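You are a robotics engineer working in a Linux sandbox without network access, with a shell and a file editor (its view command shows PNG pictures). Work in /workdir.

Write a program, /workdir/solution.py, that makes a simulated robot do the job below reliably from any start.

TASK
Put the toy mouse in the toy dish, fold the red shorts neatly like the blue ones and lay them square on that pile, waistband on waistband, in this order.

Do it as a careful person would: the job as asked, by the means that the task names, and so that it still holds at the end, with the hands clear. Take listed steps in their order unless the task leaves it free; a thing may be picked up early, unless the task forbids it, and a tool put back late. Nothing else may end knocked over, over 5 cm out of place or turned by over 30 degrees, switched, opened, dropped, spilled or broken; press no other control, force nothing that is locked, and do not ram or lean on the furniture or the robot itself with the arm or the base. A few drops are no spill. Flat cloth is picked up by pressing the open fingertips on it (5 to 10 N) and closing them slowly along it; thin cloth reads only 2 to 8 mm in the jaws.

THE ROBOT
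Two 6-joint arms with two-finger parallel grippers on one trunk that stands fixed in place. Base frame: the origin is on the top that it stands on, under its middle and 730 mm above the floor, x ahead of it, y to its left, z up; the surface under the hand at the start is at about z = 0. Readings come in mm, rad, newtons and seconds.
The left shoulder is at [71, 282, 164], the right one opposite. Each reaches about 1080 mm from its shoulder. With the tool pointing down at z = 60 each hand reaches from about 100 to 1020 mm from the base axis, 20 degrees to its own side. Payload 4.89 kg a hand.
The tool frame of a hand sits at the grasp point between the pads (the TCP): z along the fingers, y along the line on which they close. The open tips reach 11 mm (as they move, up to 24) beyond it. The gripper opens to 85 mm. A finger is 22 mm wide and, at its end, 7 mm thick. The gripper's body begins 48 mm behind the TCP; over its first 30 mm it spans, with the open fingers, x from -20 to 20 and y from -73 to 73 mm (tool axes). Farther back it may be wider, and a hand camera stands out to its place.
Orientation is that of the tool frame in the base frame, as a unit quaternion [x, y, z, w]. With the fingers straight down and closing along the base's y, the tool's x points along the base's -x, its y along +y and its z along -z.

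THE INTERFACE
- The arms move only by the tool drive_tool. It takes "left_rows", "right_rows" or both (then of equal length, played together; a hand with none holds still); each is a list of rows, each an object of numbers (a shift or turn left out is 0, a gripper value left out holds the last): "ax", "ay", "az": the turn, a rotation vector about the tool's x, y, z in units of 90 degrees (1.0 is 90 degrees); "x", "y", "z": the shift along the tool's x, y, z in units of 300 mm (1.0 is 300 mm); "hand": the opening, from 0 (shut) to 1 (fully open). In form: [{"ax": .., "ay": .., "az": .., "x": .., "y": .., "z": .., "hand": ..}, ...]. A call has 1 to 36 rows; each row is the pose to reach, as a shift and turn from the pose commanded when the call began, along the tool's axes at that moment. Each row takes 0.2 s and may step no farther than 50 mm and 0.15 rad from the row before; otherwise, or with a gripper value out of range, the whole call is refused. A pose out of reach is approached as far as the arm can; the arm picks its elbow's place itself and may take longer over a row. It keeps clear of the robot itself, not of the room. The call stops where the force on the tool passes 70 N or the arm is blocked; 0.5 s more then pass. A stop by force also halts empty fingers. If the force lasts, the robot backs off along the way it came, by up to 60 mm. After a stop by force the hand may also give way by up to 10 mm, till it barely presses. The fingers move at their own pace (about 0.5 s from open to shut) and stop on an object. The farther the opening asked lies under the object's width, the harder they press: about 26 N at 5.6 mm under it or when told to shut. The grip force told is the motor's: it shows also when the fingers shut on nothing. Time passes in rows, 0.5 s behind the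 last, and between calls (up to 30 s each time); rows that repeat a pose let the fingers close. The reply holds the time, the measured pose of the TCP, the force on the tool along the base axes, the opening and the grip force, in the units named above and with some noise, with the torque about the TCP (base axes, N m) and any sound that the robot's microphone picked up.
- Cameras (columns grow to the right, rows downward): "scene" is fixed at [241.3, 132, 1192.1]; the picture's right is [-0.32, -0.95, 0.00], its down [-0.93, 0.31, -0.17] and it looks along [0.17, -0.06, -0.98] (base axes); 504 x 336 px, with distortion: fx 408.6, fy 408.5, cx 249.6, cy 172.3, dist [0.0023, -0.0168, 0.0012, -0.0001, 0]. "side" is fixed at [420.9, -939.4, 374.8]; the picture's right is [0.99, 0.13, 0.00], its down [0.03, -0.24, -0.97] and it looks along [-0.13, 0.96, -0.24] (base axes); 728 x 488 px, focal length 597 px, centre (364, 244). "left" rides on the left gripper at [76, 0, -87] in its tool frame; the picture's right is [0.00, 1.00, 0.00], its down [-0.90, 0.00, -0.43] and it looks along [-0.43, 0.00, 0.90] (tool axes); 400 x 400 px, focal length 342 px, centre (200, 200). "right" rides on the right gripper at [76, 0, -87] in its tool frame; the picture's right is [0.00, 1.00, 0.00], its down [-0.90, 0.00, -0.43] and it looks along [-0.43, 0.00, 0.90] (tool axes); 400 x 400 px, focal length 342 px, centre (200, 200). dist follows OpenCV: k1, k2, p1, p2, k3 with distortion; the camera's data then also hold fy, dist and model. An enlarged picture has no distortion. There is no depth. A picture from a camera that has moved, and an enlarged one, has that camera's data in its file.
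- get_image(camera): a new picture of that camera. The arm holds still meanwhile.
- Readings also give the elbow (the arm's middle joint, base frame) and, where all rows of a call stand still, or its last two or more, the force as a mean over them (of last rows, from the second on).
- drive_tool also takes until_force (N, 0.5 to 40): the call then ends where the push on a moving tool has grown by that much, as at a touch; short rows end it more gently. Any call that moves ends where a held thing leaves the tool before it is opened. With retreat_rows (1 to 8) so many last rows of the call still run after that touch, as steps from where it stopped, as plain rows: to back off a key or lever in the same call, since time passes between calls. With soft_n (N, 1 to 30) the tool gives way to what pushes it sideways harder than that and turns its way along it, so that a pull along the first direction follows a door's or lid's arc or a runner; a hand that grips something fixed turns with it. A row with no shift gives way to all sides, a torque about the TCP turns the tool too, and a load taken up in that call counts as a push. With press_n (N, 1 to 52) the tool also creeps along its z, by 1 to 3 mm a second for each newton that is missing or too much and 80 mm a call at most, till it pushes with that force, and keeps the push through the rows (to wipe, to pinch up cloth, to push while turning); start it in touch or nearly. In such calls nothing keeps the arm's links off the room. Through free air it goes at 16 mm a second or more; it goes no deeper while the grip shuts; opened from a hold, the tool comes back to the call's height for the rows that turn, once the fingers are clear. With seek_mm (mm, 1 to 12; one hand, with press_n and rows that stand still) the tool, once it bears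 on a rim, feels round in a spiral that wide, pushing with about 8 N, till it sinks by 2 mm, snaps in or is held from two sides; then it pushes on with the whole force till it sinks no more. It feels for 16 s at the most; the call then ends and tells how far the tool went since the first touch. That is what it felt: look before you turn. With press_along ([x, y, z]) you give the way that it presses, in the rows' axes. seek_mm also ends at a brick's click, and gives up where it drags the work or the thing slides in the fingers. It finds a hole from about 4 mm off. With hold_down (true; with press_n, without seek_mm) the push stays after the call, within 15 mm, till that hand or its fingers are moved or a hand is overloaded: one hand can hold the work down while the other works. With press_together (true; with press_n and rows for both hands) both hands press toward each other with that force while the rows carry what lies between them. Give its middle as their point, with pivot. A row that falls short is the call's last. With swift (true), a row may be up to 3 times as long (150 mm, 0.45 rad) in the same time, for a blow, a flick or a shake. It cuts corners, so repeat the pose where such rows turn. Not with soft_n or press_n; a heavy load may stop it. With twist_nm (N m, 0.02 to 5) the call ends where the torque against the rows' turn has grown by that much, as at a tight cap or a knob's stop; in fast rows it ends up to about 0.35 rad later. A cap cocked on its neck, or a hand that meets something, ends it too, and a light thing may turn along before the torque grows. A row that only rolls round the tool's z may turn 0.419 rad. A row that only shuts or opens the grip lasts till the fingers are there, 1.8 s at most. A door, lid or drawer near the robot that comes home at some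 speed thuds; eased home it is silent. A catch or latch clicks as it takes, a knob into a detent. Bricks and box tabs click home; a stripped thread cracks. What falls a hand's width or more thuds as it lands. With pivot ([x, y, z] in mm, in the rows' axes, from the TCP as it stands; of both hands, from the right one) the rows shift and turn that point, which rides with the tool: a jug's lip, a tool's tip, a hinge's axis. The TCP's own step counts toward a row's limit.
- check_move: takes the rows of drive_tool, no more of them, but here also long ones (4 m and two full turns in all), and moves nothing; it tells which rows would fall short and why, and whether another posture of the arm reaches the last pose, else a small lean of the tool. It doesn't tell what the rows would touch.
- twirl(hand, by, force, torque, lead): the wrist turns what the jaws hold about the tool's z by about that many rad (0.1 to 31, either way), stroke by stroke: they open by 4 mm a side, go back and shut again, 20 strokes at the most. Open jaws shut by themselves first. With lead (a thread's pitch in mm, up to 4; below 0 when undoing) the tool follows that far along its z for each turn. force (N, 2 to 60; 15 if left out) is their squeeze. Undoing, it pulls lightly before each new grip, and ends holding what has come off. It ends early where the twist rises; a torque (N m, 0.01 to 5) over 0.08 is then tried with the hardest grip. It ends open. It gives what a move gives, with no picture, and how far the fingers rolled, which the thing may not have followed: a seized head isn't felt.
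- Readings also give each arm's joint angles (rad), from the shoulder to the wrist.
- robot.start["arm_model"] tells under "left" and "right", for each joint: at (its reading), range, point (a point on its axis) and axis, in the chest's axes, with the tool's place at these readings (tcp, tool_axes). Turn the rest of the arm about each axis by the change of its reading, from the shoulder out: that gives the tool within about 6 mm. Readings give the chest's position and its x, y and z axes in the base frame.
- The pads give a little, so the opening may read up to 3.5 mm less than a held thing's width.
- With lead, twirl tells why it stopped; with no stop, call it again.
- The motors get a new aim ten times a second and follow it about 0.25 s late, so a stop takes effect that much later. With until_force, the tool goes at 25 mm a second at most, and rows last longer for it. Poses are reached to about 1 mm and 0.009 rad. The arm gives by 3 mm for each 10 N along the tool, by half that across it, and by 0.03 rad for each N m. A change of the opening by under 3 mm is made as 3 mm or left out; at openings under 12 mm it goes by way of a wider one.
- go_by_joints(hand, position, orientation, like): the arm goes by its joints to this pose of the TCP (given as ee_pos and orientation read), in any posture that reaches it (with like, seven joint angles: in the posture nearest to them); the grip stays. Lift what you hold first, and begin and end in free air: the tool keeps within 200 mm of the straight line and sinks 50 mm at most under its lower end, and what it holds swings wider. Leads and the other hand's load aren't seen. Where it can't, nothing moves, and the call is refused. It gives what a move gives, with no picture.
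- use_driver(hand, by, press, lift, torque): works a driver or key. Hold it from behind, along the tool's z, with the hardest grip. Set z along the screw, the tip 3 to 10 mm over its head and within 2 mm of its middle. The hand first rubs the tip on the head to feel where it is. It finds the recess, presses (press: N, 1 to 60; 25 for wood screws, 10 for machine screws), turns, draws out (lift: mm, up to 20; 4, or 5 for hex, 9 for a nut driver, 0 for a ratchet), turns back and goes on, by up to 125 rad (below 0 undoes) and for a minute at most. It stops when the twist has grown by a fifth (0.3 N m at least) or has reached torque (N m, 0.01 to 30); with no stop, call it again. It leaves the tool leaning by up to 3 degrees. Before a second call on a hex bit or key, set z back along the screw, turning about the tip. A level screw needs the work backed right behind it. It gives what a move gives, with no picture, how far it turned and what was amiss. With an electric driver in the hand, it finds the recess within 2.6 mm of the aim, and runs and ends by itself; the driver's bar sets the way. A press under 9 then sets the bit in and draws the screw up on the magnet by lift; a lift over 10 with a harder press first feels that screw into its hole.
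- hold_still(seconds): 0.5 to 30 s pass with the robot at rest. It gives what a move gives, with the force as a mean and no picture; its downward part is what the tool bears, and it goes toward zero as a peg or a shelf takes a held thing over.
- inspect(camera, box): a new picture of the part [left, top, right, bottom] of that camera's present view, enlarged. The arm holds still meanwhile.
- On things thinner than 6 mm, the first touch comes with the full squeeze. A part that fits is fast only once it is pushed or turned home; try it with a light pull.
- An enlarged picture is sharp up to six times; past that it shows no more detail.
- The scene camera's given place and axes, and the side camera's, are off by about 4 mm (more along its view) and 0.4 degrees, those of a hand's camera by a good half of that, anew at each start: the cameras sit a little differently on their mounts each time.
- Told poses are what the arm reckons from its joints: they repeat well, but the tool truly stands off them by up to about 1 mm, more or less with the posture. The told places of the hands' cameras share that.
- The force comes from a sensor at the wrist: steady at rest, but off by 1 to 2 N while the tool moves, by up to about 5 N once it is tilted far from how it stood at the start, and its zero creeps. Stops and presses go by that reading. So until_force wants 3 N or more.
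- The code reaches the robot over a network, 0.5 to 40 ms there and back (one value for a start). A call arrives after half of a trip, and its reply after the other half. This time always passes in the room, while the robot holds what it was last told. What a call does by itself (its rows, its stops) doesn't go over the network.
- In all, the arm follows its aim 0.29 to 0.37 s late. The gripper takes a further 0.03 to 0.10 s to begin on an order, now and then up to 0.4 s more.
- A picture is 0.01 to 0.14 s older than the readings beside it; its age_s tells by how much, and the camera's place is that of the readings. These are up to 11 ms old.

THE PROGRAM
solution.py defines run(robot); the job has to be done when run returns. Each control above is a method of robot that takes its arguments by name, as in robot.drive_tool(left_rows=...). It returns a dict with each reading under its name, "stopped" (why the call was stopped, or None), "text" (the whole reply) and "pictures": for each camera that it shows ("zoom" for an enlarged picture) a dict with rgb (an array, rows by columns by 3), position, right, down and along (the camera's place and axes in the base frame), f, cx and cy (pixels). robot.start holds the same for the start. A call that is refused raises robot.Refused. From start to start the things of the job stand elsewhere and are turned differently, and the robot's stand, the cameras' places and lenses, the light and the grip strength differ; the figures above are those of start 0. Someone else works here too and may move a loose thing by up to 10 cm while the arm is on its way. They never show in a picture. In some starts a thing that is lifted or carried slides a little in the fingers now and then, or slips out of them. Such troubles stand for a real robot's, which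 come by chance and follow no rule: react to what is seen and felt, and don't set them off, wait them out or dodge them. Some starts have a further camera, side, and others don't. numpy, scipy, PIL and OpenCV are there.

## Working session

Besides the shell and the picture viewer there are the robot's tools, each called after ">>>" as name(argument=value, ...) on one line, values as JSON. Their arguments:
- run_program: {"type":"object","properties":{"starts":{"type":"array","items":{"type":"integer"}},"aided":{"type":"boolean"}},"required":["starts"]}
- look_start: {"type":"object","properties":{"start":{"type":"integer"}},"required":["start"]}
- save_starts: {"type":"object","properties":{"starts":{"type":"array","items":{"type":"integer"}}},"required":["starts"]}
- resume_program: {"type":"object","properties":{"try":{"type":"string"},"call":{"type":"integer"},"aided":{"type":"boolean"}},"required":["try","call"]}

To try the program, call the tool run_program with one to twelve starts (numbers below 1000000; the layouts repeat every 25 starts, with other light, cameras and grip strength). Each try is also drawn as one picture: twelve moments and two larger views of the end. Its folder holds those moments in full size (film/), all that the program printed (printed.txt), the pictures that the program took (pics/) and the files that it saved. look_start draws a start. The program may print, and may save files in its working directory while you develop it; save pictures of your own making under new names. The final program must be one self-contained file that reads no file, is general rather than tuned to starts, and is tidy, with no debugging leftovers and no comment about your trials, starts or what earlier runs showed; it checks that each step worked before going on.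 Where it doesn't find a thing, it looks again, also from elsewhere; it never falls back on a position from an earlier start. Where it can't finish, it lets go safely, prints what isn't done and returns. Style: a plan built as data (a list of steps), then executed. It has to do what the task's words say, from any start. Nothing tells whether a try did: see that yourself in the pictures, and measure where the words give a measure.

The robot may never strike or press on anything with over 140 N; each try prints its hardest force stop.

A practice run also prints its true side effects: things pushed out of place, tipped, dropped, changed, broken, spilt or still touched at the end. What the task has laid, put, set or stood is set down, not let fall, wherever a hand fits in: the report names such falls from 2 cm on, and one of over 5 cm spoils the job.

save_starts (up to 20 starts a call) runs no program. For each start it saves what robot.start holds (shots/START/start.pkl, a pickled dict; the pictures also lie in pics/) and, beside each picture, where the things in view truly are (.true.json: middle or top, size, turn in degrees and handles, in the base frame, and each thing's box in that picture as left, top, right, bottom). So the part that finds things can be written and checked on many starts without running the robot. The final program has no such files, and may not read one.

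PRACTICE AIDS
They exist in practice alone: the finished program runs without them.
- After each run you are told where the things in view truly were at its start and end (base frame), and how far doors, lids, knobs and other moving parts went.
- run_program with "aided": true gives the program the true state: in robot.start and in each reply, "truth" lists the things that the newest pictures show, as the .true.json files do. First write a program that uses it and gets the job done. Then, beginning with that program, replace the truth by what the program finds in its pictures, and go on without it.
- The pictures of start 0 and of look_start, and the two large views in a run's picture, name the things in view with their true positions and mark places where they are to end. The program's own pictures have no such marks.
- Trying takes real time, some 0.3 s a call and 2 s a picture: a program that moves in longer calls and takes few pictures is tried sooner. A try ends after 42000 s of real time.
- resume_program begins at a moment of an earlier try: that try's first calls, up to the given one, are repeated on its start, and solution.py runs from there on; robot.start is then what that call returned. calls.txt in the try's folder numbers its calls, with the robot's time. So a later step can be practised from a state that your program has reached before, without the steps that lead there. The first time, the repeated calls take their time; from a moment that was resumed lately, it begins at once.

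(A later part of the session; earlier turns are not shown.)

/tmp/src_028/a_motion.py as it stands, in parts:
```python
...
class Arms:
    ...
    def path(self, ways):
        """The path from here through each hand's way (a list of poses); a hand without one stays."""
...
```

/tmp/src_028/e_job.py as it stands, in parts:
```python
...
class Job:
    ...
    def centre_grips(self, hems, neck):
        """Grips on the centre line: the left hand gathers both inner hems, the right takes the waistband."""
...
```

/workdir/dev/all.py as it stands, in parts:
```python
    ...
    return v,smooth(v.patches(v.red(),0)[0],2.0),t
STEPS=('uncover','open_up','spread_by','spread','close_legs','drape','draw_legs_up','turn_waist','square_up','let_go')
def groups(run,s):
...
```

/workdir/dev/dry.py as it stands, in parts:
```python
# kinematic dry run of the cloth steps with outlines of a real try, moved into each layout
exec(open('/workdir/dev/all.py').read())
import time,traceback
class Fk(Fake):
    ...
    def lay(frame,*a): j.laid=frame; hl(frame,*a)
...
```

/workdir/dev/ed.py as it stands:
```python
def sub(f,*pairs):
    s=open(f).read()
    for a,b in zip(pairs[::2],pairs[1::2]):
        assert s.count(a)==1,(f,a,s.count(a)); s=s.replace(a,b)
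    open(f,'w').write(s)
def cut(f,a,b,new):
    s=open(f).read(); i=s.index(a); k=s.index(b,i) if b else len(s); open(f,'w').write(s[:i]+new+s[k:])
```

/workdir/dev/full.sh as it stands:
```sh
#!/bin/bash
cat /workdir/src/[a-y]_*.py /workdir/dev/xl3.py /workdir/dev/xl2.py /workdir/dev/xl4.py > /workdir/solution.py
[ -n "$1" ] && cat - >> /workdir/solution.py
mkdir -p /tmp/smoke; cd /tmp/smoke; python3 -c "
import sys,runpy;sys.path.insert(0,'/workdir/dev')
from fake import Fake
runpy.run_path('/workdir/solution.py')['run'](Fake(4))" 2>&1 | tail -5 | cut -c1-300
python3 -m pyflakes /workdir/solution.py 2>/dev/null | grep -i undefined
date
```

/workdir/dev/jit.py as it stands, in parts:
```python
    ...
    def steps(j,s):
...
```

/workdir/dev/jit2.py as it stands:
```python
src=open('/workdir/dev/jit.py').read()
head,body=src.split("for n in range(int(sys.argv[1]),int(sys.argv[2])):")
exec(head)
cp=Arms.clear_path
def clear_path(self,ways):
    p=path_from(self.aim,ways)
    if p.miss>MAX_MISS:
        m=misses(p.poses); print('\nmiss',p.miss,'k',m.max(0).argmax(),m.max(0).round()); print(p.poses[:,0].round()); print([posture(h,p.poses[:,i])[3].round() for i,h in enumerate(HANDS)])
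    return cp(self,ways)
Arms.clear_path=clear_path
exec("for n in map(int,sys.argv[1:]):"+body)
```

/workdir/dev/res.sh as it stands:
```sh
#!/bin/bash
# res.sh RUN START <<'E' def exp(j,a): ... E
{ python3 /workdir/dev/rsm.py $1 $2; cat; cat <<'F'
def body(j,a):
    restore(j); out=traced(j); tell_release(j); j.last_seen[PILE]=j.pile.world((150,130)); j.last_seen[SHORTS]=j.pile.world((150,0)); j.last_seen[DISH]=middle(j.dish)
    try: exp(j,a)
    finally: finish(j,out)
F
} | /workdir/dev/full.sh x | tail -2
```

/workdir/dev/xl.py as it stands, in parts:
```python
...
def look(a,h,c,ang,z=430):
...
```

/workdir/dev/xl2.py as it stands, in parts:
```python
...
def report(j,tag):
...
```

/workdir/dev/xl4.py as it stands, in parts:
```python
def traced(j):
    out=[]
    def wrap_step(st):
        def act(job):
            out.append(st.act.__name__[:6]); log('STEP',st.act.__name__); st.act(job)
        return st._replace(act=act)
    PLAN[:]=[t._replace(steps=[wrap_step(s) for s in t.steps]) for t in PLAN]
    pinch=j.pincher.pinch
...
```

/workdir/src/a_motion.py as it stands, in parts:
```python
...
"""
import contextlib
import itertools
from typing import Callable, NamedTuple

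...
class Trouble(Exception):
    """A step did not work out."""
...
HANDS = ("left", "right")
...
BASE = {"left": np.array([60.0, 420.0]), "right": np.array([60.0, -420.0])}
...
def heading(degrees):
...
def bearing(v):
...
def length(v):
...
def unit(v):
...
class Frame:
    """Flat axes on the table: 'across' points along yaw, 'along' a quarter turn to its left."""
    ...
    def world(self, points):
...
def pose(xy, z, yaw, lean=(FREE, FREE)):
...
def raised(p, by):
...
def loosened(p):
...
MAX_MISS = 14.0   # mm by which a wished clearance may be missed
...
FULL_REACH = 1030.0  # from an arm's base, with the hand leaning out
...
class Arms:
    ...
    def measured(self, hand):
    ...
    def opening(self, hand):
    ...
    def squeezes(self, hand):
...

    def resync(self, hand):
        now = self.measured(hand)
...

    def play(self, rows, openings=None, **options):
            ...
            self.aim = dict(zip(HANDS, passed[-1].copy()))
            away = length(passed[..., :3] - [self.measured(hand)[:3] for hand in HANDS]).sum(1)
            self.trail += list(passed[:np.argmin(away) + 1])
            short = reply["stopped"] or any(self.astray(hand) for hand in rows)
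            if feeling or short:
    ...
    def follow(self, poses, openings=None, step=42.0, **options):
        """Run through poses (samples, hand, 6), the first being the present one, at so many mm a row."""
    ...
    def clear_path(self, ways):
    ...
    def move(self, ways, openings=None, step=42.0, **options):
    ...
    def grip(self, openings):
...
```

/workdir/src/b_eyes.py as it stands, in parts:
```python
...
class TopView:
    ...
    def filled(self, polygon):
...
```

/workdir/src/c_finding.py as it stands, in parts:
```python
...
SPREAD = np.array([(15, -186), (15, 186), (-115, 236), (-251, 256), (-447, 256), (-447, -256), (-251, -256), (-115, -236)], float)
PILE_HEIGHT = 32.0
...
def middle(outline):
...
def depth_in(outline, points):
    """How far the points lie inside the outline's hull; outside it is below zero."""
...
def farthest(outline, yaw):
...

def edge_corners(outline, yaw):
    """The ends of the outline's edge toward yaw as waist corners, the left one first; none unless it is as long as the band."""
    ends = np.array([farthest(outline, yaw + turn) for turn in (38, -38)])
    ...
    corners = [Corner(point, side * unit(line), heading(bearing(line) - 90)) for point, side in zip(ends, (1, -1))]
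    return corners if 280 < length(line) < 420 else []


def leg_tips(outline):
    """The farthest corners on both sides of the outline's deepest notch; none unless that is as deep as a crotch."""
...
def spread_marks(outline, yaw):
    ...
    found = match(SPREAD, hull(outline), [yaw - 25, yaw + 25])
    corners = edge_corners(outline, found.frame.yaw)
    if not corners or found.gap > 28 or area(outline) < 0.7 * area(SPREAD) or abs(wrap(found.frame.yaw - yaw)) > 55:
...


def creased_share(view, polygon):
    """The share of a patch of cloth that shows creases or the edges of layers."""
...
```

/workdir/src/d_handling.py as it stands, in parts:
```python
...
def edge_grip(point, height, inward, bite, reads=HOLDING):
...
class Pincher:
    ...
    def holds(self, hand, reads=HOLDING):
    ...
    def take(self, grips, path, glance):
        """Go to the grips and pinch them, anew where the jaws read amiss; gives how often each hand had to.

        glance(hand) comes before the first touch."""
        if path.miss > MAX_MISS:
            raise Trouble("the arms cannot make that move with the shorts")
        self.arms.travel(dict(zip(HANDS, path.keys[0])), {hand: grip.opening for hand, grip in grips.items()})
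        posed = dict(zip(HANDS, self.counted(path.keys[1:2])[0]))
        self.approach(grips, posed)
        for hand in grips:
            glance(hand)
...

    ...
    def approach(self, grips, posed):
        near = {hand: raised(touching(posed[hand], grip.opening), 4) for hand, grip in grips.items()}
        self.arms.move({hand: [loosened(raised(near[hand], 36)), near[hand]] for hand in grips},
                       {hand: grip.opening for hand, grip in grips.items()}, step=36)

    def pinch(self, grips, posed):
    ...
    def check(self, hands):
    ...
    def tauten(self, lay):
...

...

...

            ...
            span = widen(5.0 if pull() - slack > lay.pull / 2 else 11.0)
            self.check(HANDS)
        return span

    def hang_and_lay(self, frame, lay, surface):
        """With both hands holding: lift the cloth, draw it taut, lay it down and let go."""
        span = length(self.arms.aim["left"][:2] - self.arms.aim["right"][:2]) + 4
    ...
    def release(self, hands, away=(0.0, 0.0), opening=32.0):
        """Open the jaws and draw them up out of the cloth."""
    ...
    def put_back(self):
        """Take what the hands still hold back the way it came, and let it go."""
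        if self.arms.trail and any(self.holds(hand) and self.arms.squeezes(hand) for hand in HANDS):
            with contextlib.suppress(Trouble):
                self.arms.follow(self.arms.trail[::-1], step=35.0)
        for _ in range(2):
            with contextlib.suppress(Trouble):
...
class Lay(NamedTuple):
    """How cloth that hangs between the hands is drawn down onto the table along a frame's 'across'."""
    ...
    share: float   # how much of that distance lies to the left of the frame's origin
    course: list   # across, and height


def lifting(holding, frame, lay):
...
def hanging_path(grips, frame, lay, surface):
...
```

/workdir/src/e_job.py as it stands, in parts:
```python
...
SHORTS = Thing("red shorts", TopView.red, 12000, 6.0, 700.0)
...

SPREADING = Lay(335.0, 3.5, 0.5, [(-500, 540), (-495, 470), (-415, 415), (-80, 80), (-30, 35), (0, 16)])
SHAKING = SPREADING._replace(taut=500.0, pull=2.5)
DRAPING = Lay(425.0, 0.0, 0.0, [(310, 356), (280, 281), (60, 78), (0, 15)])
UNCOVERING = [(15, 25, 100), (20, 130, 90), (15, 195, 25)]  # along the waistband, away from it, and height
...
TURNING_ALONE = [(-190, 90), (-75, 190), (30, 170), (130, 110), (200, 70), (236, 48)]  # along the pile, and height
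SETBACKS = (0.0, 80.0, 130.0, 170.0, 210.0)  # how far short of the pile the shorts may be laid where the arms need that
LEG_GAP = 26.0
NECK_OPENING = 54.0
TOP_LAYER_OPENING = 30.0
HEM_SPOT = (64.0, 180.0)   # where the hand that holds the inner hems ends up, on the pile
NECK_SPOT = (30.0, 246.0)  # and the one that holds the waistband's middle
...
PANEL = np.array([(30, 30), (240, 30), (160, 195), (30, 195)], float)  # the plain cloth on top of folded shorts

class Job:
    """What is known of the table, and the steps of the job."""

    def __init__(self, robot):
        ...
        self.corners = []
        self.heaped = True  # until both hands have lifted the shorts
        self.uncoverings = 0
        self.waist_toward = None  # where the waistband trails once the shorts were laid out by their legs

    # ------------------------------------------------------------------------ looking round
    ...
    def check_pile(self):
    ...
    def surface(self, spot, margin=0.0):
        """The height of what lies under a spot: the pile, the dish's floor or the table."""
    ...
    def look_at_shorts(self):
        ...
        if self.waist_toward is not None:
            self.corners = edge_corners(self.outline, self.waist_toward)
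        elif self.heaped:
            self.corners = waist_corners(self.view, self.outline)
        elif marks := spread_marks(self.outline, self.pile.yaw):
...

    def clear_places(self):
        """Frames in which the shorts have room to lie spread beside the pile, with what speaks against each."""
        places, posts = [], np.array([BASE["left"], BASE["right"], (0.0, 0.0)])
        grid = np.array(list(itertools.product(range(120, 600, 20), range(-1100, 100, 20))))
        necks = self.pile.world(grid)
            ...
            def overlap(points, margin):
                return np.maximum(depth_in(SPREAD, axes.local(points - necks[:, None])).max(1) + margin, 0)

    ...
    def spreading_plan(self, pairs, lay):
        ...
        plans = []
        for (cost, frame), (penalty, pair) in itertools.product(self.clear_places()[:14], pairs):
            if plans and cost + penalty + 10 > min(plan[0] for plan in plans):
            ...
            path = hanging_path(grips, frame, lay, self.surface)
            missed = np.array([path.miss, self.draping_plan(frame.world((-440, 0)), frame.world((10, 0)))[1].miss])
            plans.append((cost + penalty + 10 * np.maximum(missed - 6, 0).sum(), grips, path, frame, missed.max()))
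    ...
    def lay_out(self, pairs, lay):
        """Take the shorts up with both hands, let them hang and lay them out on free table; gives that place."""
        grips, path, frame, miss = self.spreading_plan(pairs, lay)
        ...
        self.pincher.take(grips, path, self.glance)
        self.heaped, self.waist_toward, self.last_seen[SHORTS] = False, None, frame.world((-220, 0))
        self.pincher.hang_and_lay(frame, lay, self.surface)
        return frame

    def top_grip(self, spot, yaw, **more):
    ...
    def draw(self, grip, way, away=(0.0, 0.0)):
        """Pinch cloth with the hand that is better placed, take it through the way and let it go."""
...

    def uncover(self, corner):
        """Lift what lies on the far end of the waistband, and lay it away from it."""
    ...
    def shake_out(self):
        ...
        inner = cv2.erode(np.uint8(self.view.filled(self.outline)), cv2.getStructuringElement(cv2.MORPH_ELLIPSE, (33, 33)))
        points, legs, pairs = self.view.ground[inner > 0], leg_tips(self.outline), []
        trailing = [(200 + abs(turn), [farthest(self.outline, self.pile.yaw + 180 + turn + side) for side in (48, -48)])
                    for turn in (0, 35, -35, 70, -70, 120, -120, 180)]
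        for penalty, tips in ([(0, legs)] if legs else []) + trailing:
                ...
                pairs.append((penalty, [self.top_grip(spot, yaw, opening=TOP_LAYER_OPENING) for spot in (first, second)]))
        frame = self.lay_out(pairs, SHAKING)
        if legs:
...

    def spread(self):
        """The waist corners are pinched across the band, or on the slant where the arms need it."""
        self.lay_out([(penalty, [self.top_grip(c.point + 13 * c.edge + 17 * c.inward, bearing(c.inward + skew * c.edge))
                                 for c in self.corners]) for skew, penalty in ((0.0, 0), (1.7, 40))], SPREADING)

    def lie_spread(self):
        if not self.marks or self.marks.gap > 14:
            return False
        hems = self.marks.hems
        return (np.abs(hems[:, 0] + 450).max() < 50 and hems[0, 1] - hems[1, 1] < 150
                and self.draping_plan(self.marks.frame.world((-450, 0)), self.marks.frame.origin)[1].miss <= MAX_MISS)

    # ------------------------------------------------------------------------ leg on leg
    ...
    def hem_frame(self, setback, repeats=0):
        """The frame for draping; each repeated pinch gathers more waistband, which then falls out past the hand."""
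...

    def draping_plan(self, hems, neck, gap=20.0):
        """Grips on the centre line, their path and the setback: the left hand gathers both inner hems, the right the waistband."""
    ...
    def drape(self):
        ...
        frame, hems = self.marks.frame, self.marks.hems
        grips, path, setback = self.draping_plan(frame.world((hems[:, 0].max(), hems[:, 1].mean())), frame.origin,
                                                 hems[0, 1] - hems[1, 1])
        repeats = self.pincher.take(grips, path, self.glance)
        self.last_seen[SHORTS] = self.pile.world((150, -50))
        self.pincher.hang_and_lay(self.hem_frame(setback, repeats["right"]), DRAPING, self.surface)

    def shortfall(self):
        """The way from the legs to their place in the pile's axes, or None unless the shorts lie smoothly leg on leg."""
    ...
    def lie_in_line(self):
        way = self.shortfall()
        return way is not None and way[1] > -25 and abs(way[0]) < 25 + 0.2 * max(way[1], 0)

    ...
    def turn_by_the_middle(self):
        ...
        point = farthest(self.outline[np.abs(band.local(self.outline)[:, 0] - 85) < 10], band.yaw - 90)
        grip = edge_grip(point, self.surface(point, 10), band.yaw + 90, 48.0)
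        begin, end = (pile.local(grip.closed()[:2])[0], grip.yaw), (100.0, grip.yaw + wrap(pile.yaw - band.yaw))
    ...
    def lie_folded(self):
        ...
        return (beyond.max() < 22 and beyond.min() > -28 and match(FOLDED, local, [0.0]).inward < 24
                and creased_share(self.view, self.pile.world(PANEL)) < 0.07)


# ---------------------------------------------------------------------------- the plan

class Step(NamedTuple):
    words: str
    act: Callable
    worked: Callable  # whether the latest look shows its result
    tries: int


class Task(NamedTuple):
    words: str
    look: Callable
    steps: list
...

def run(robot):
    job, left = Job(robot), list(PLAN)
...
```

View /workdir/v/a.png

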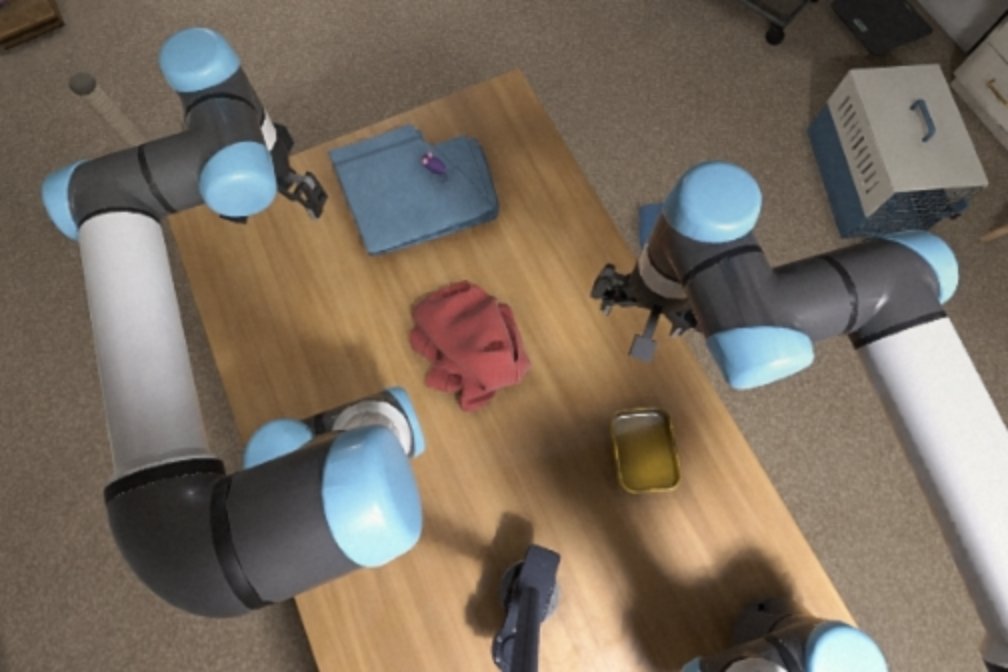

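```bash
cd /workdir && FROM=2 TO=6 PX=300 python3 dev/last.py 6 38:17 41:17 41:30
```

```text
(no output)
```

View /workdir/v/a.png

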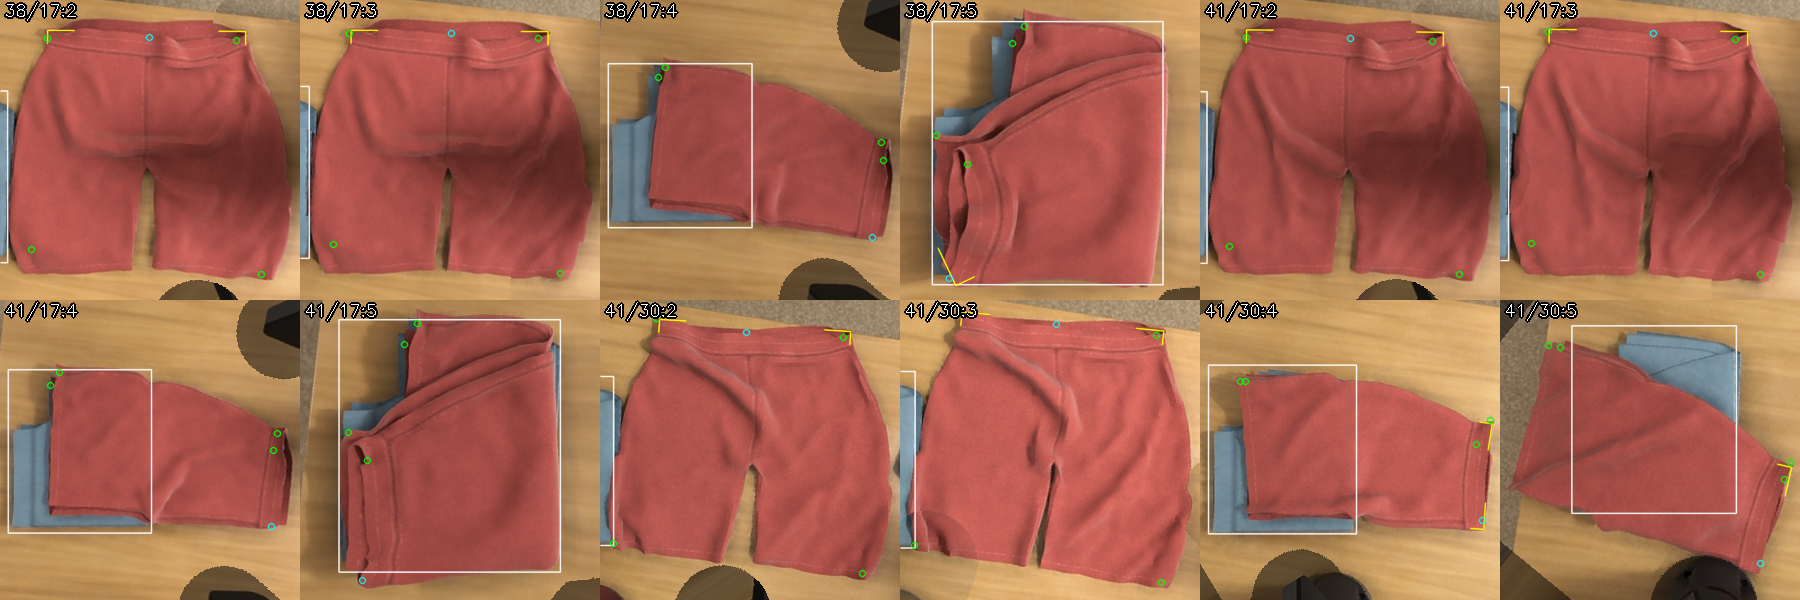

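```bash
cd /workdir && python3 - <<'E'
exec(open('dev/ed.py').read())
sub('src/a_motion.py',
'''    def resync(self, hand):''','''    def nearest(self, poses):
        """Which of the poses (samples, hand, 6) the hands are nearest to."""
        return np.argmin(length(poses[..., :3] - [self.measured(hand)[:3] for hand in HANDS]).sum(1))

    def resync(self, hand):''',
'''            away = length(passed[..., :3] - [self.measured(hand)[:3] for hand in HANDS]).sum(1)
            self.trail += list(passed[:np.argmin(away) + 1])
''','''            self.trail += list(passed[:self.nearest(passed) + 1])
''')
sub('src/c_finding.py',
'''def edge_corners(outline, yaw):
    """The ends of the outline's edge toward yaw as waist corners, the left one first; none unless it is as long as the band."""''',
'''def edge_corners(outline, yaw, least):
    """The ends of the outline's edge toward yaw as waist corners, the left one first; none unless its length suits the band."""''',
'280 < length(line) < 420','least < length(line) < 420',
'edge_corners(outline, found.frame.yaw)','edge_corners(outline, found.frame.yaw, 280)')
sub('src/d_handling.py',
'''        self.arms.move({hand: [loosened(raised(near[hand], 36)), near[hand]] for hand in grips},
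                       {hand: grip.opening for hand, grip in grips.items()}, step=36)
''','''        path = self.arms.clear_path({hand: [loosened(raised(near[hand], 40)), near[hand]] for hand in grips})
        self.arms.follow(path.poses[:path.marks[1] + 1], {hand: grip.opening for hand, grip in grips.items()}, step=36.0)
        self.arms.follow(path.poses[path.marks[1]:], step=8.0, until_force=14.0)
''',
'''        """With both hands holding: lift the cloth, draw it taut, lay it down and let go."""''',
'''        """With both hands holding: lift the cloth, draw it taut, lay it down and let go; gives their distance."""''',
'''        self.check(HANDS)
        self.release(HANDS)
''','''        self.check(HANDS)
        self.release(HANDS)
        return span
''',
'''        if self.arms.trail and any(self.holds(hand) and self.arms.squeezes(hand) for hand in HANDS):
            with contextlib.suppress(Trouble):
                self.arms.follow(self.arms.trail[::-1], step=35.0)
''','''        arms, back = self.arms, np.array(self.arms.trail[::-1])
        if len(back) and any(self.holds(hand) and arms.squeezes(hand) for hand in HANDS):
            above = back.copy()
            above[..., 2] = np.maximum(back[..., 2], back[-1, :, 2] + 40)
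            with contextlib.suppress(Trouble):
                arms.follow(above, step=35.0)
            with contextlib.suppress(Trouble):
                arms.follow(np.vstack([above[arms.nearest(above):], back[-1:]]), step=8.0, until_force=6.0)
''',
'''    course: list   # across, and height
''','''    course: list   # across, and height
    cover: list    # the outline of the table that it takes
''')
sub('src/e_job.py',
'''SPREADING = Lay(335.0, 3.5, 0.5, [(-500, 540), (-495, 470), (-415, 415), (-80, 80), (-30, 35), (0, 16)])
SHAKING = SPREADING._replace(taut=500.0, pull=2.5)
''','''SPREADING = Lay(335.0, 3.5, 0.5, [(-500, 540), (-495, 470), (-415, 415), (-80, 80), (-30, 35), (0, 16)])
SHAKING = SPREADING._replace(taut=500.0, pull=2.5)
''',
'NECK_OPENING = 54.0\n','''NECK_OPENING = 54.0
NECK_SHIFT = 9.0           # toward the upper leg, so that the lower one reaches out as far
''',
'''        self.uncoverings = 0
''','''        self.stretched = False  # whether they were laid down with the whole waistband drawn out
        self.uncoverings = 0
''',
'edge_corners(self.outline, self.waist_toward)','edge_corners(self.outline, self.waist_toward, 230)',
'''    def clear_places(self):
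        """Frames in which the shorts have room to lie spread beside the pile, with what speaks against each."""
        places, posts = [], np.array([BASE["left"], BASE["right"], (0.0, 0.0)])
''','''    def clear_places(self, lay):
        """Frames in which there is room for a lay beside the pile, with what speaks against each."""
        places, posts = [], np.array([BASE["left"], BASE["right"], (0.0, 0.0)])
        cover = np.vstack([SPREAD, [(across, side * 1.1 * (lay.taut - 220)) for across in (0, -150) for side in (1, -1)]])
''',
'np.maximum(depth_in(SPREAD, axes.local','np.maximum(depth_in(cover, axes.local',
'self.clear_places()[:14]','self.clear_places(lay)[:14]',
'''        self.heaped, self.waist_toward, self.last_seen[SHORTS] = False, None, frame.world((-220, 0))
        self.pincher.hang_and_lay(frame, lay, self.surface)
        return frame
''','''        self.heaped, self.stretched, self.waist_toward = False, False, None
        self.last_seen[SHORTS] = frame.world((-220, 0))
        return frame, self.pincher.hang_and_lay(frame, lay, self.surface)
''',
'and lay them out on free table; gives that place."""','and lay them out on free table; gives that place and the span."""',
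'frame = self.lay_out(pairs, SHAKING)','frame, _ = self.lay_out(pairs, SHAKING)',
'''        points, legs, pairs = self.view.ground[inner > 0], leg_tips(self.outline), []
''','''        points, legs, pairs = self.view.ground[inner > 0], leg_tips(self.outline), []
        points = points[(depth_in(self.dish, points) < -60) & (depth_in(self.table, points) > 10)]
''',
'''        self.lay_out([(penalty, [self.top_grip(c.point + 13 * c.edge + 17 * c.inward, bearing(c.inward + skew * c.edge))
                                 for c in self.corners]) for skew, penalty in ((0.0, 0), (1.7, 40))], SPREADING)
''','''        pairs = [(penalty, [self.top_grip(c.point + 13 * c.edge + 17 * c.inward, bearing(c.inward + skew * c.edge))
                            for c in self.corners]) for skew, penalty in ((0.0, 0), (1.7, 40 if self.heaped else 400))]
        self.stretched = self.lay_out(pairs, SPREADING)[1] > SPREADING.taut - 15
''',
'if not self.marks or self.marks.gap > 14:','if not self.stretched or not self.marks or self.marks.gap > 14:',
'''        grips, path, setback = self.draping_plan(frame.world((hems[:, 0].max(), hems[:, 1].mean())), frame.origin,
                                                 hems[0, 1] - hems[1, 1])
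        repeats = self.pincher.take(grips, path, self.glance)
''','''        grips, path, setback = self.draping_plan(frame.world((hems[:, 0].max(), hems[:, 1].mean())),
                                                 frame.world((0, NECK_SHIFT)), hems[0, 1] - hems[1, 1])
        repeats = self.pincher.take(grips, path, self.glance)
        self.stretched = False
        if self.arms.opening("right") < 3.9:
            raise Trouble("the waistband gapes")
''',
'band.yaw + 90, 48.0)','band.yaw + 90, 48.0, (4.2, 24.0))')
sub('src/d_handling.py','''    cover: list    # the outline of the table that it takes
''','')
E
grep -n "clear_places\|edge_corners" dev/*.py | cut -c1-150; dev/full.sh
```

```text
dev/s21b.py:6:for cost,frame in j.clear_places()[:14]:
dev/s21b.py:12:    if cost==j.clear_places()[0][0]:
dev/s21c.py:6:frame=j.clear_places()[0][1]
dev/s21d.py:10:for c,F in j.clear_places()[:8]: print('%.0f'%c,P.local(F.origin),round(F.yaw-P.yaw))
dev/s21e.py:23:for c,F in j.clear_places()[:14]: print('%.0f'%c,P.local(F.origin),round(F.yaw-P.yaw))
dev/tips.py:10:        for q in edge_corners(o,j.pile.yaw+180): draw(im,v,[q.point+25*q.inward,q.point,q.point+50*q.edge],(255,255,0),False)
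Not done: put the toy mouse in the toy dish.
Not done: fold the red shorts onto the pile.
Not done: make sure that the mouse is still in the dish.

real 4 s
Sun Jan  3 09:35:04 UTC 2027
```

```bash
cd /workdir && python3 - <<'E'
exec(open('dev/ed.py').read())
sub('src/d_handling.py','''    course: list   # across, and height
''','''    course: list   # across, and height
    reach: float = 0.0  # how far the cloth comes to lie to each side, where that is more than spread shorts do
''')
f='src/e_job.py'
sub(f,'SPREADING._replace(taut=500.0, pull=2.5)','SPREADING._replace(taut=500.0, pull=2.5, reach=310.0)',
'side * 1.1 * (lay.taut - 220)','side * lay.reach',
'''        self.heaped = True  # until both hands have lifted the shorts
        self.stretched = False  # whether they were laid down with the whole waistband drawn out
        self.uncoverings = 0
''','''        self.state = State.HEAPED
''',
'''class Job:
''','''class State(enum.Enum):
    """How the hands last left the shorts; what lies hidden in them is known only from this."""
    HEAPED = "as they were found"
    LOOSE = "in no known shape"
    SPREAD = "laid down with the whole waistband drawn out"
    HALVED = "laid down leg on leg"
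    RUFFLED = "leg on leg, but unfolded since"


class Job:
''',
'elif self.heaped:\n','elif self.state is State.HEAPED:\n',
'40 if self.heaped else 400','40 if self.state is State.HEAPED else 400',
'''        self.stretched = self.lay_out(pairs, SPREADING)[1] > SPREADING.taut - 15
''','''        _, span = self.lay_out(pairs, SPREADING)
        if span > SPREADING.taut - 15:
            self.state = State.SPREAD
''',
'if not self.stretched or not','if self.state is not State.SPREAD or not',
'''        self.pincher.take(grips, path, self.glance)
        self.heaped, self.stretched, self.waist_toward = False, False, None
        self.last_seen[SHORTS] = frame.world((-220, 0))
''','''        if path.miss > MAX_MISS:
            self.fetch(frame)
            raise Trouble("the shorts had to be brought within both hands' reach first")
        self.pincher.take(grips, path, self.glance)
        self.state, self.waist_toward, self.last_seen[SHORTS] = State.LOOSE, None, frame.world((-220, 0))
''')
cut(f,'    def uncover(self, corner):','    def spread(self):','''    def pinchable(self, places):
        """The spots nearest to these places where the cloth can be pinched from above."""
        inner = cv2.erode(np.uint8(self.view.filled(self.outline)), cv2.getStructuringElement(cv2.MORPH_ELLIPSE, (33, 33)))
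        points = self.view.ground[inner > 0]
        points = points[(depth_in(self.dish, points) < -60) & (depth_in(self.table, points) > 10)]
        return [points[np.argmin(length(points - place))] for place in places]

    def fetch(self, frame):
        """Take the shorts to a free place with one hand."""
        spot, = self.pinchable([middle(self.outline)])
        end = frame.world((-200, 0))
        start = end + 250 * unit(spot - end)
        self.draw(self.top_grip(spot, frame.yaw), [pose(place, z, frame.yaw) for place, z in
                                                   ((spot, 600), (start, 600), (start, 330), (end, 60))])
        self.state, self.waist_toward, self.last_seen[SHORTS] = State.LOOSE, None, end

    def one_corner_shows(self):
        return self.state is State.HEAPED and len(self.corners) == 1

    def uncover(self):
        """Lift what lies on the far end of the waistband, and lay it away from it."""
        corner, = self.corners
        tip = farthest(self.outline, bearing(corner.edge + 0.3 * corner.inward))
        into = bearing(middle(self.outline) - tip)
        spot = tip + 28 * heading(into)
        self.draw(self.top_grip(spot, into + 90),
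                  [pose(spot + along * corner.edge + away * corner.inward, z, into + 90) for along, away, z in UNCOVERING])

    def shake_out(self):
        """Lay the shorts out by the top layer at two far points: the ends of the legs if they show, else what trailed last."""
        legs, pairs = leg_tips(self.outline), []
        trailing = [(200 + abs(turn), [farthest(self.outline, self.pile.yaw + 180 + turn + side) for side in (48, -48)])
                    for turn in (0, 35, -35, 70, -70, 120, -120, 180)]
        for penalty, tips in ([(0, legs)] if legs else []) + trailing:
            first, second = self.pinchable(tips)
            if length(first - second) > 150:
                yaw = bearing(first - second) + 90
                pairs.append((penalty, [self.top_grip(spot, yaw, opening=TOP_LAYER_OPENING) for spot in (first, second)]))
        frame, _ = self.lay_out(pairs, SHAKING)
        if legs:
            self.waist_toward = frame.yaw + 180

    def waist_shows(self):
        return len(self.corners) == 2

''')
cut(f,'    def draping_plan(','    def shortfall(self):','''    def centre_grips(self, hems, neck, gap=20.0):
        """Grips on the centre line of spread shorts: the left hand gathers both inner hems, the right the waistband."""
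        up = unit(neck - hems)
        return {"left": self.top_grip(hems + 25 * up, bearing(up) + 90, opening=min(gap + 50, 85.0), reads=(2.6, 24.0)),
                "right": self.top_grip(neck - 12 * up, bearing(up) + 90, opening=NECK_OPENING, reads=(4.8, 7.3), deeper=-10 * up)}

    def draping_plan(self, grips):
        """The path for grips on the centre line, and the setback that it needs."""
        for setback in SETBACKS:
            frame = self.hem_frame(setback)
            if length(frame.world((DRAPING.course[0][0], -DRAPING.taut)) - BASE["right"]) < FULL_REACH:
                break
        return hanging_path(grips, frame, DRAPING, self.surface), setback

    def draping_miss(self, frame):
        """By how much reach or clearance would be missed in draping shorts that lie spread in this frame."""
        return self.draping_plan(self.centre_grips(frame.world((-450, 0)), frame.origin))[0].miss

    def drape_by(self, grips):
        """Lift the shorts by their centre line, so that they hang leg on leg, and draw them across the pile."""
        self.check_pile()
        path, setback = self.draping_plan(grips)
        repeats = self.pincher.take(grips, path, self.glance)
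        self.state = State.LOOSE
        if self.arms.opening("right") < 3.9:
            raise Trouble("the waistband gapes")
        self.last_seen[SHORTS] = self.pile.world((150, -50))
        self.pincher.hang_and_lay(self.hem_frame(setback, repeats["right"]), DRAPING, self.surface)
        self.state = State.HALVED

    def drape(self):
        frame, hems = self.marks.frame, self.marks.hems
        self.drape_by(self.centre_grips(frame.world((hems[:, 0].max(), hems[:, 1].mean())), frame.world((0, NECK_SHIFT)),
                                        hems[0, 1] - hems[1, 1]))

    def centre_line(self):
        """The ends of the centre fold of shorts that lie leg on leg: at the hems, and at the waistband."""
        return [farthest(self.outline, self.pile.yaw + turn) for turn in (135, -135)]

    def centre_line_shows(self):
        hems, neck = self.centre_line()
        return self.state in (State.HALVED, State.RUFFLED) and 400 < length(hems - neck) < 500

    def drape_anew(self):
        hems, neck = self.centre_line()
        line, grips = Frame(neck, bearing(hems - neck) - 90), {}
        for hand, along, bite in (("left", length(hems - neck) - 25, 40.0), ("right", 14.0, 30.0)):
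            point = farthest(self.outline[np.abs(line.local(self.outline)[:, 1] - along) < 6], line.yaw + 180)
            grips[hand] = edge_grip(point, self.surface(point, 10), line.yaw, bite, (3.9, 24.0))
        self.drape_by(grips)

''')
sub(f,'self.draping_plan(frame.world((-440, 0)), frame.world((10, 0)))[1].miss','self.draping_miss(Frame(frame.world((10, 0)), frame.yaw))',
'''        return (np.abs(hems[:, 0] + 450).max() < 50 and hems[0, 1] - hems[1, 1] < 150
                and self.draping_plan(self.marks.frame.world((-450, 0)), self.marks.frame.origin)[1].miss <= MAX_MISS)
''','''        return (np.abs(hems[:, 0] + 450).max() < 50 and hems[0, 1] - hems[1, 1] < 150
                and self.draping_miss(self.marks.frame) <= MAX_MISS)
''',
'''        way = self.shortfall()
        return way is not None''','''        way = self.shortfall() if self.state is State.HALVED else None
        return way is not None''',
'''                and creased_share(self.view, self.pile.world(PANEL)) < 0.07)
''','''                and creased_share(self.view, self.pile.world(PANEL)) < 0.07)

    def waist_lies_turned(self):
        neck, fold = self.pile.local(self.centre_line())
        return self.state is State.HALVED and neck[1] > 225 and fold[1] > -70

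    def turn_waist_back(self):
        """Take the waistband by the end of its centre fold, and lay it back beside the pile."""
        neck = self.pile.local(self.centre_line()[0])
        local = self.pile.local(self.outline)
        point = self.pile.world(farthest(local[np.abs(local[:, 0] - neck[0] - 24) < 6], 90.0))
        grip = edge_grip(point, PILE_HEIGHT, self.pile.yaw - 90, 30.0)
        self.draw(grip, [pose(self.pile.world((across, along)), z, grip.yaw) for across, along, z in TURNING_BACK])
        self.state = State.RUFFLED
''',
'SETBACKS = (','''TURNING_BACK = [(30, 170, 150), (30, 20, 230), (30, -130, 150), (25, -215, 50), (25, -238, 14)]  # on the pile's axes
SETBACKS = (''')
cut(f,'class Task(NamedTuple):','def run(robot):','''class Remedy(NamedTuple):
    """A short way back to the steps, for when none of their results shows."""
    words: str
    act: Callable
    suits: Callable  # whether the latest look calls for it
    tries: int


class Task(NamedTuple):
    words: str
    look: Callable
    steps: list
    remedies: list


CARRY_MOUSE = Step("carry the mouse to the dish", Job.move_mouse, Job.mouse_is_in_dish, 6)
FOLDING = [
    Step("bring both waist corners into view", Job.shake_out, Job.waist_shows, 12),
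    Step("spread the shorts by their waistband", Job.spread, Job.lie_spread, 9),
    Step("draw the legs together", Job.close_legs, Job.legs_lie_close, 8),
    Step("lay the shorts leg on leg in line with the pile", Job.drape, Job.lie_in_line, 6),
    Step("draw the legs up onto the pile", Job.draw_legs_up, Job.legs_lie_on_pile, 6),
    Step("turn the waist over onto the legs", Job.turn_waist, Job.lie_folded, 5),
]
FOLDING_REMEDIES = [
    Remedy("uncover the second waist corner", Job.uncover, Job.one_corner_shows, 2),
    Remedy("turn the waist back", Job.turn_waist_back, Job.waist_lies_turned, 3),
    Remedy("lay the shorts leg on leg again", Job.drape_anew, Job.centre_line_shows, 4),
]
PLAN = [
    Task("put the toy mouse in the toy dish", Job.look_at_mouse, [CARRY_MOUSE], []),
    Task("fold the red shorts onto the pile", Job.look_at_shorts, FOLDING, FOLDING_REMEDIES),
    Task("check that the mouse has stayed in the dish", Job.look_at_mouse, [CARRY_MOUSE], []),
]
MISHAPS = (Trouble, ValueError, IndexError, ZeroDivisionError, cv2.error)  # odd outlines may leave nothing to measure


def next_step(job, task, tried):
    """Look, and give the step after the last one whose result shows; None if that is the task's last."""
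    task.look(job)
    following = None
    for step in reversed(task.steps):
        if step.worked(job):
            return following
        following = step
    return next((remedy for remedy in task.remedies if tried.count(remedy) < remedy.tries and remedy.suits(job)), following)


def carry_out(job, task):
    """Take the step that the table calls for until the task is done; it is not begun anew once its last step is spent."""
    tried = []
    while step := next_step(job, task, tried):
        for needed in (step, task.steps[-1]):
            if tried.count(needed) == needed.tries:
                raise Trouble("it did not work to " + needed.words)
        tried.append(step)
        try:
            step.act(job)
        except MISHAPS as mishap:
            print("Could not %s: %s." % (step.words, mishap))
            job.pincher.put_back()


''')
sub('src/a_motion.py','import contextlib\n','import contextlib\nimport enum\n')
sub('dev/xl4.py' if 'def traced' in open('dev/xl4.py').read() else 'dev/xl2.py',
"out.append(st.act.__name__[:6])","out.append(st.act.__name__[:6]+st.act.__name__[10:12])",
"t._replace(steps=[wrap_step(s) for s in t.steps])","t._replace(steps=[wrap_step(s) for s in t.steps],remedies=[wrap_step(s) for s in t.remedies])")
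sub('dev/all.py',"STEPS=('uncover','open_up',","STEPS=('uncover','open_up','shake_out','drape_anew','turn_waist_back',")
sub('dev/tips.py','j.pile.yaw+180)','j.pile.yaw+180,230)')
E
dev/full.sh; cat dev/dry.py; grep -n "grip<look" runs/054_start70/log.txt | cut -c1-60 | sed -n 1,22p | tr '\n' ' '; grep -n "STEP" runs/054_start70/log.txt | head -9
```

```text
Not done: put the toy mouse in the toy dish.
Not done: fold the red shorts onto the pile.
Not done: check that the mouse has stayed in the dish.

real 4 s
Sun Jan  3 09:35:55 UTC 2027
# kinematic dry run of the cloth steps with outlines of a real try, moved into each layout
exec(open('/workdir/dev/all.py').read())
import time,traceback
class Fk(Fake):
    def drive_tool(s,**k):
        r=Fake.drive_tool(s,**k)
        for h in HANDS:
            r[h+'_ft_force']=[0,0,7. if 'press_n' in k else 0.]
            if r[h+'_opening']<1: r[h+'_opening']=s.st[h+'_opening']=5.
        return r
def samples():
    f='/workdir/dev/samples.pkl'
    if os.path.exists(f): return pickle.load(open(f,'rb'))
    j,G=groups(38,15); out=[]; F=CF(15)
    for n,(step,g,_) in enumerate(G):
        see(j,g); fr=F if n<2 else j.marks.frame if n<4 else j.pile
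        out.append((fr.local(j.outline),[(fr.local(c.point),fr.axes@c.edge,fr.axes@c.inward) for c in j.corners]))
    pickle.dump(out,open(f,'wb')); return out
S=samples()
def put(j,n,F):
    o,cs=S[n]; j.outline=F.world(o); j.marks=spread_marks(j.outline,j.pile.yaw) if n in(2,3) else None
    j.corners=[Corner(F.world(p),e@F.axes,i@F.axes) for p,e,i in cs]
def dry(s,steps):
    j=stub(s); j.arms.robot.__class__=Fk; j.glance=lambda h:None; j.check_pile=lambda:None; j.overview=lambda:None; out=[]
    if s==21: j.table=j.pile.world([(426,271),(-480,300),(-500,-1240),(325,-1240)])
    tk=j.pincher.take; fo=j.arms.follow; worst=[0]
    def take(g,p,*a,**k): out.append('w%.0f | %s m%.0f'%(worst[0],''.join(h[0] for h in g),p.miss)); worst[0]=0; return tk(g,p,*a,**k)
    def follow(p,*a,**k): worst[0]=max(worst[0],misses(np.array(p)[1:]).max()); return fo(p,*a,**k)
    j.pincher.take=take; j.arms.follow=follow; j.pincher.tauten=lambda lay: lay.taut
    hl=j.pincher.hang_and_lay
    def lay(frame,*a): j.laid=frame; hl(frame,*a)
    j.pincher.hang_and_lay=lay; t=time.time()
    try: steps(j,s)
    except Exception as e: out.append('FAIL '+repr(e)[:70]+str([f.name for f in traceback.extract_tb(e.__traceback__)][2:]))
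    print(s,*out,'w%.0f %.0fs'%(worst[0],time.time()-t),flush=True)
def whole(j,s):
    put(j,0,CF(s)); j.uncover(j.corners[0]); put(j,1,CF(s)); j.spread(); F=Frame(j.laid.world((10,0)),j.laid.yaw)
    put(j,2,F); j.close_legs(); put(j,3,F); j.drape()
    sb=HEM_SPOT[1]-j.pile.local(j.laid.origin)[1]
    if sb>1: print('setback',sb,j.pile.local(F.origin),F.yaw-j.pile.yaw); put(j,4,Frame(j.pile.world((0,-sb)),j.pile.yaw)); print(j.lie_in_line(),j.legs_lie_on_pile()); j.draw_legs_up()
    put(j,4,j.pile); j.turn_waist()
if __name__=='__main__' and sys.argv[0].endswith('dry.py'):
    for s in map(int,sys.argv[1:]): dry(s,whole)
3:3 t3.5(4) grip<look<seek  | l [432, 635, 360, 135, 0, 0] F 6:6 t8.4(10) grip<look<seek  | l [683, 496, 427, 170, -4, -2 9:9 t12.0(17) grip<look<seek  | l [742, 474, 347, 170, -4, - 26:22 t32.2(59) grip<look<seek  | l [715, 473, 347, -170, 4, 30:25 t35.6(66) grip<look<seek  | l [575, 255, 347, 170, -4, 50:41 t61.3(119) grip<look<seek  | l [433, 635, 359, 135, 0, 54:44 t64.8(124) grip<look<seek  | l [433, 635, 359, 135, 0, 58:47 t69.6(132) grip<look<seek  | l [401, 237, 567, 70, -24 76:60 t89.9(293) grip<look<seek  | l [355, 239, 565, -70, 24 103:81 t129.8(689) grip<look<seek  | l [504, 211, 567, 150,  107:84 t133.5(696) grip<look<judge  | l [728, 266, 506, -150 111:87 t137.2(702) grip<look<judge  | l [358, 404, 508, -149 128:100 t161.2(833) grip<look<seek  | l [496, 224, 567, 150, 132:103 t165.1(839) grip<look<judge  | l [710, 251, 506, -17 137:106 t171.7(850) grip<look<check_pile  | l [662, 504, 426 170:135 t222.7(1448) grip<look<seek  | l [547, 380, 565, 170 174:138 t226.5(1456) grip<look<judge  | l [731, 486, 504, -1 205:163 t273.4(1885) grip<look<seek  | l [660, 463, 567, -30 239:191 t314.1(2275) grip<look<seek  | l [670, 506, 564, -15 264:209 t353.7(2616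) grip<look<seek  | l [506, 210, 568, 150 268:212 t357.2(2624) grip<look<seek  | l [495, 540, 568, -17 306:243 t414.0(3018) grip<look<seek  | l [502, 210, 567, 150 12:STEP move_mouse
33:STEP move_mouse
63:STEP open_up
81:STEP spread
114:STEP close_legs
135:STEP drape
177:STEP turn_waist
210:STEP open_up
244:STEP open_up
```

```bash
cd /workdir && sed -i 's/j.uncover(j.corners\[0\])/j.uncover()/' dev/dry.py dev/jit.py dev/jit2.py; dev/res.sh 54 70 <<'E'
def exp(j,a):
    j.state=State.HALVED; t=PLAN[1]
    carry_out(j,t._replace(steps=[t.steps[0]._replace(tries=0)]+t.steps[1:]))
    report(j,'end')
E
```

```text
real 3 s
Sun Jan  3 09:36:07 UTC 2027
```

>>> resume_program(try="054_start70", call=163, aided=true)

```text
start 70: the program ran to its end; ended at 658 s after 217 calls; force stops 0; side effects: none; picture: runs/056_start70/film.png
truly, at the start (base frame, mm): toy mouse middle [717.0, 453.0, 45.0], turned 76.0 degrees; toy dish top [296.0, -122.0, 4.0], turned 25.0 degrees; red shorts middle [371.0, 241.0, 34.0], its own corners (two of the hem, then the upper outer ends) [[391.0, 199.0, 1.0], [487.0, 288.0, 1.0], [420.0, 368.0, 5.0], [289.0, 295.0, 2.0]], the middle of its top edge [417.0, 304.0, 1.0], 18% lying open; toy dish middle [296.0, -122.0, 15.0], turned 25.0 degrees; folded blue shorts middle [690.0, 484.0, 24.0], turned -48.0 degrees; folded blue shorts middle [682.0, 463.0, 8.0], turned -50.0 degrees
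truly, at the end (base frame, mm): toy mouse middle [294.0, -120.0, 17.0], turned 24.0 degrees; toy dish top [296.0, -122.0, 4.0], turned 25.0 degrees; red shorts middle [584.0, 335.0, 28.0], its own corners (two of the hem, then the upper outer ends) [[683.0, 366.0, 33.0], [851.0, 432.0, 35.0], [450.0, 207.0, 44.0], [436.0, 223.0, 3.0]], the middle of its top edge [328.0, 331.0, 28.0], 48% lying open
turn_w_b (l4.8) drape_ (l3.6 r4.3) (l4.1) turn_w (l5.5 r6.0) [5.5 6.0] [5.5 6.0] turn_w_b (l4.8) drape_ (l4.8 r3.6) (r7.2) drape_ (l4.1 r7.2) turn_w (l6.7 r6.0) [6.7 6.0] [6.7 6.0] turn_w_b (l8.9) drape_ (l9.6 r4.3)
L20 r 26..344 w -252..229 t658
FAILED Trouble('it did not work to bring both waist corners into view') ['exp', 'carry_out']
real 4644 s
```

```bash
cd /workdir && FROM=0 python3 dev/last.py 5 56:70
```

```text
(no output)
```

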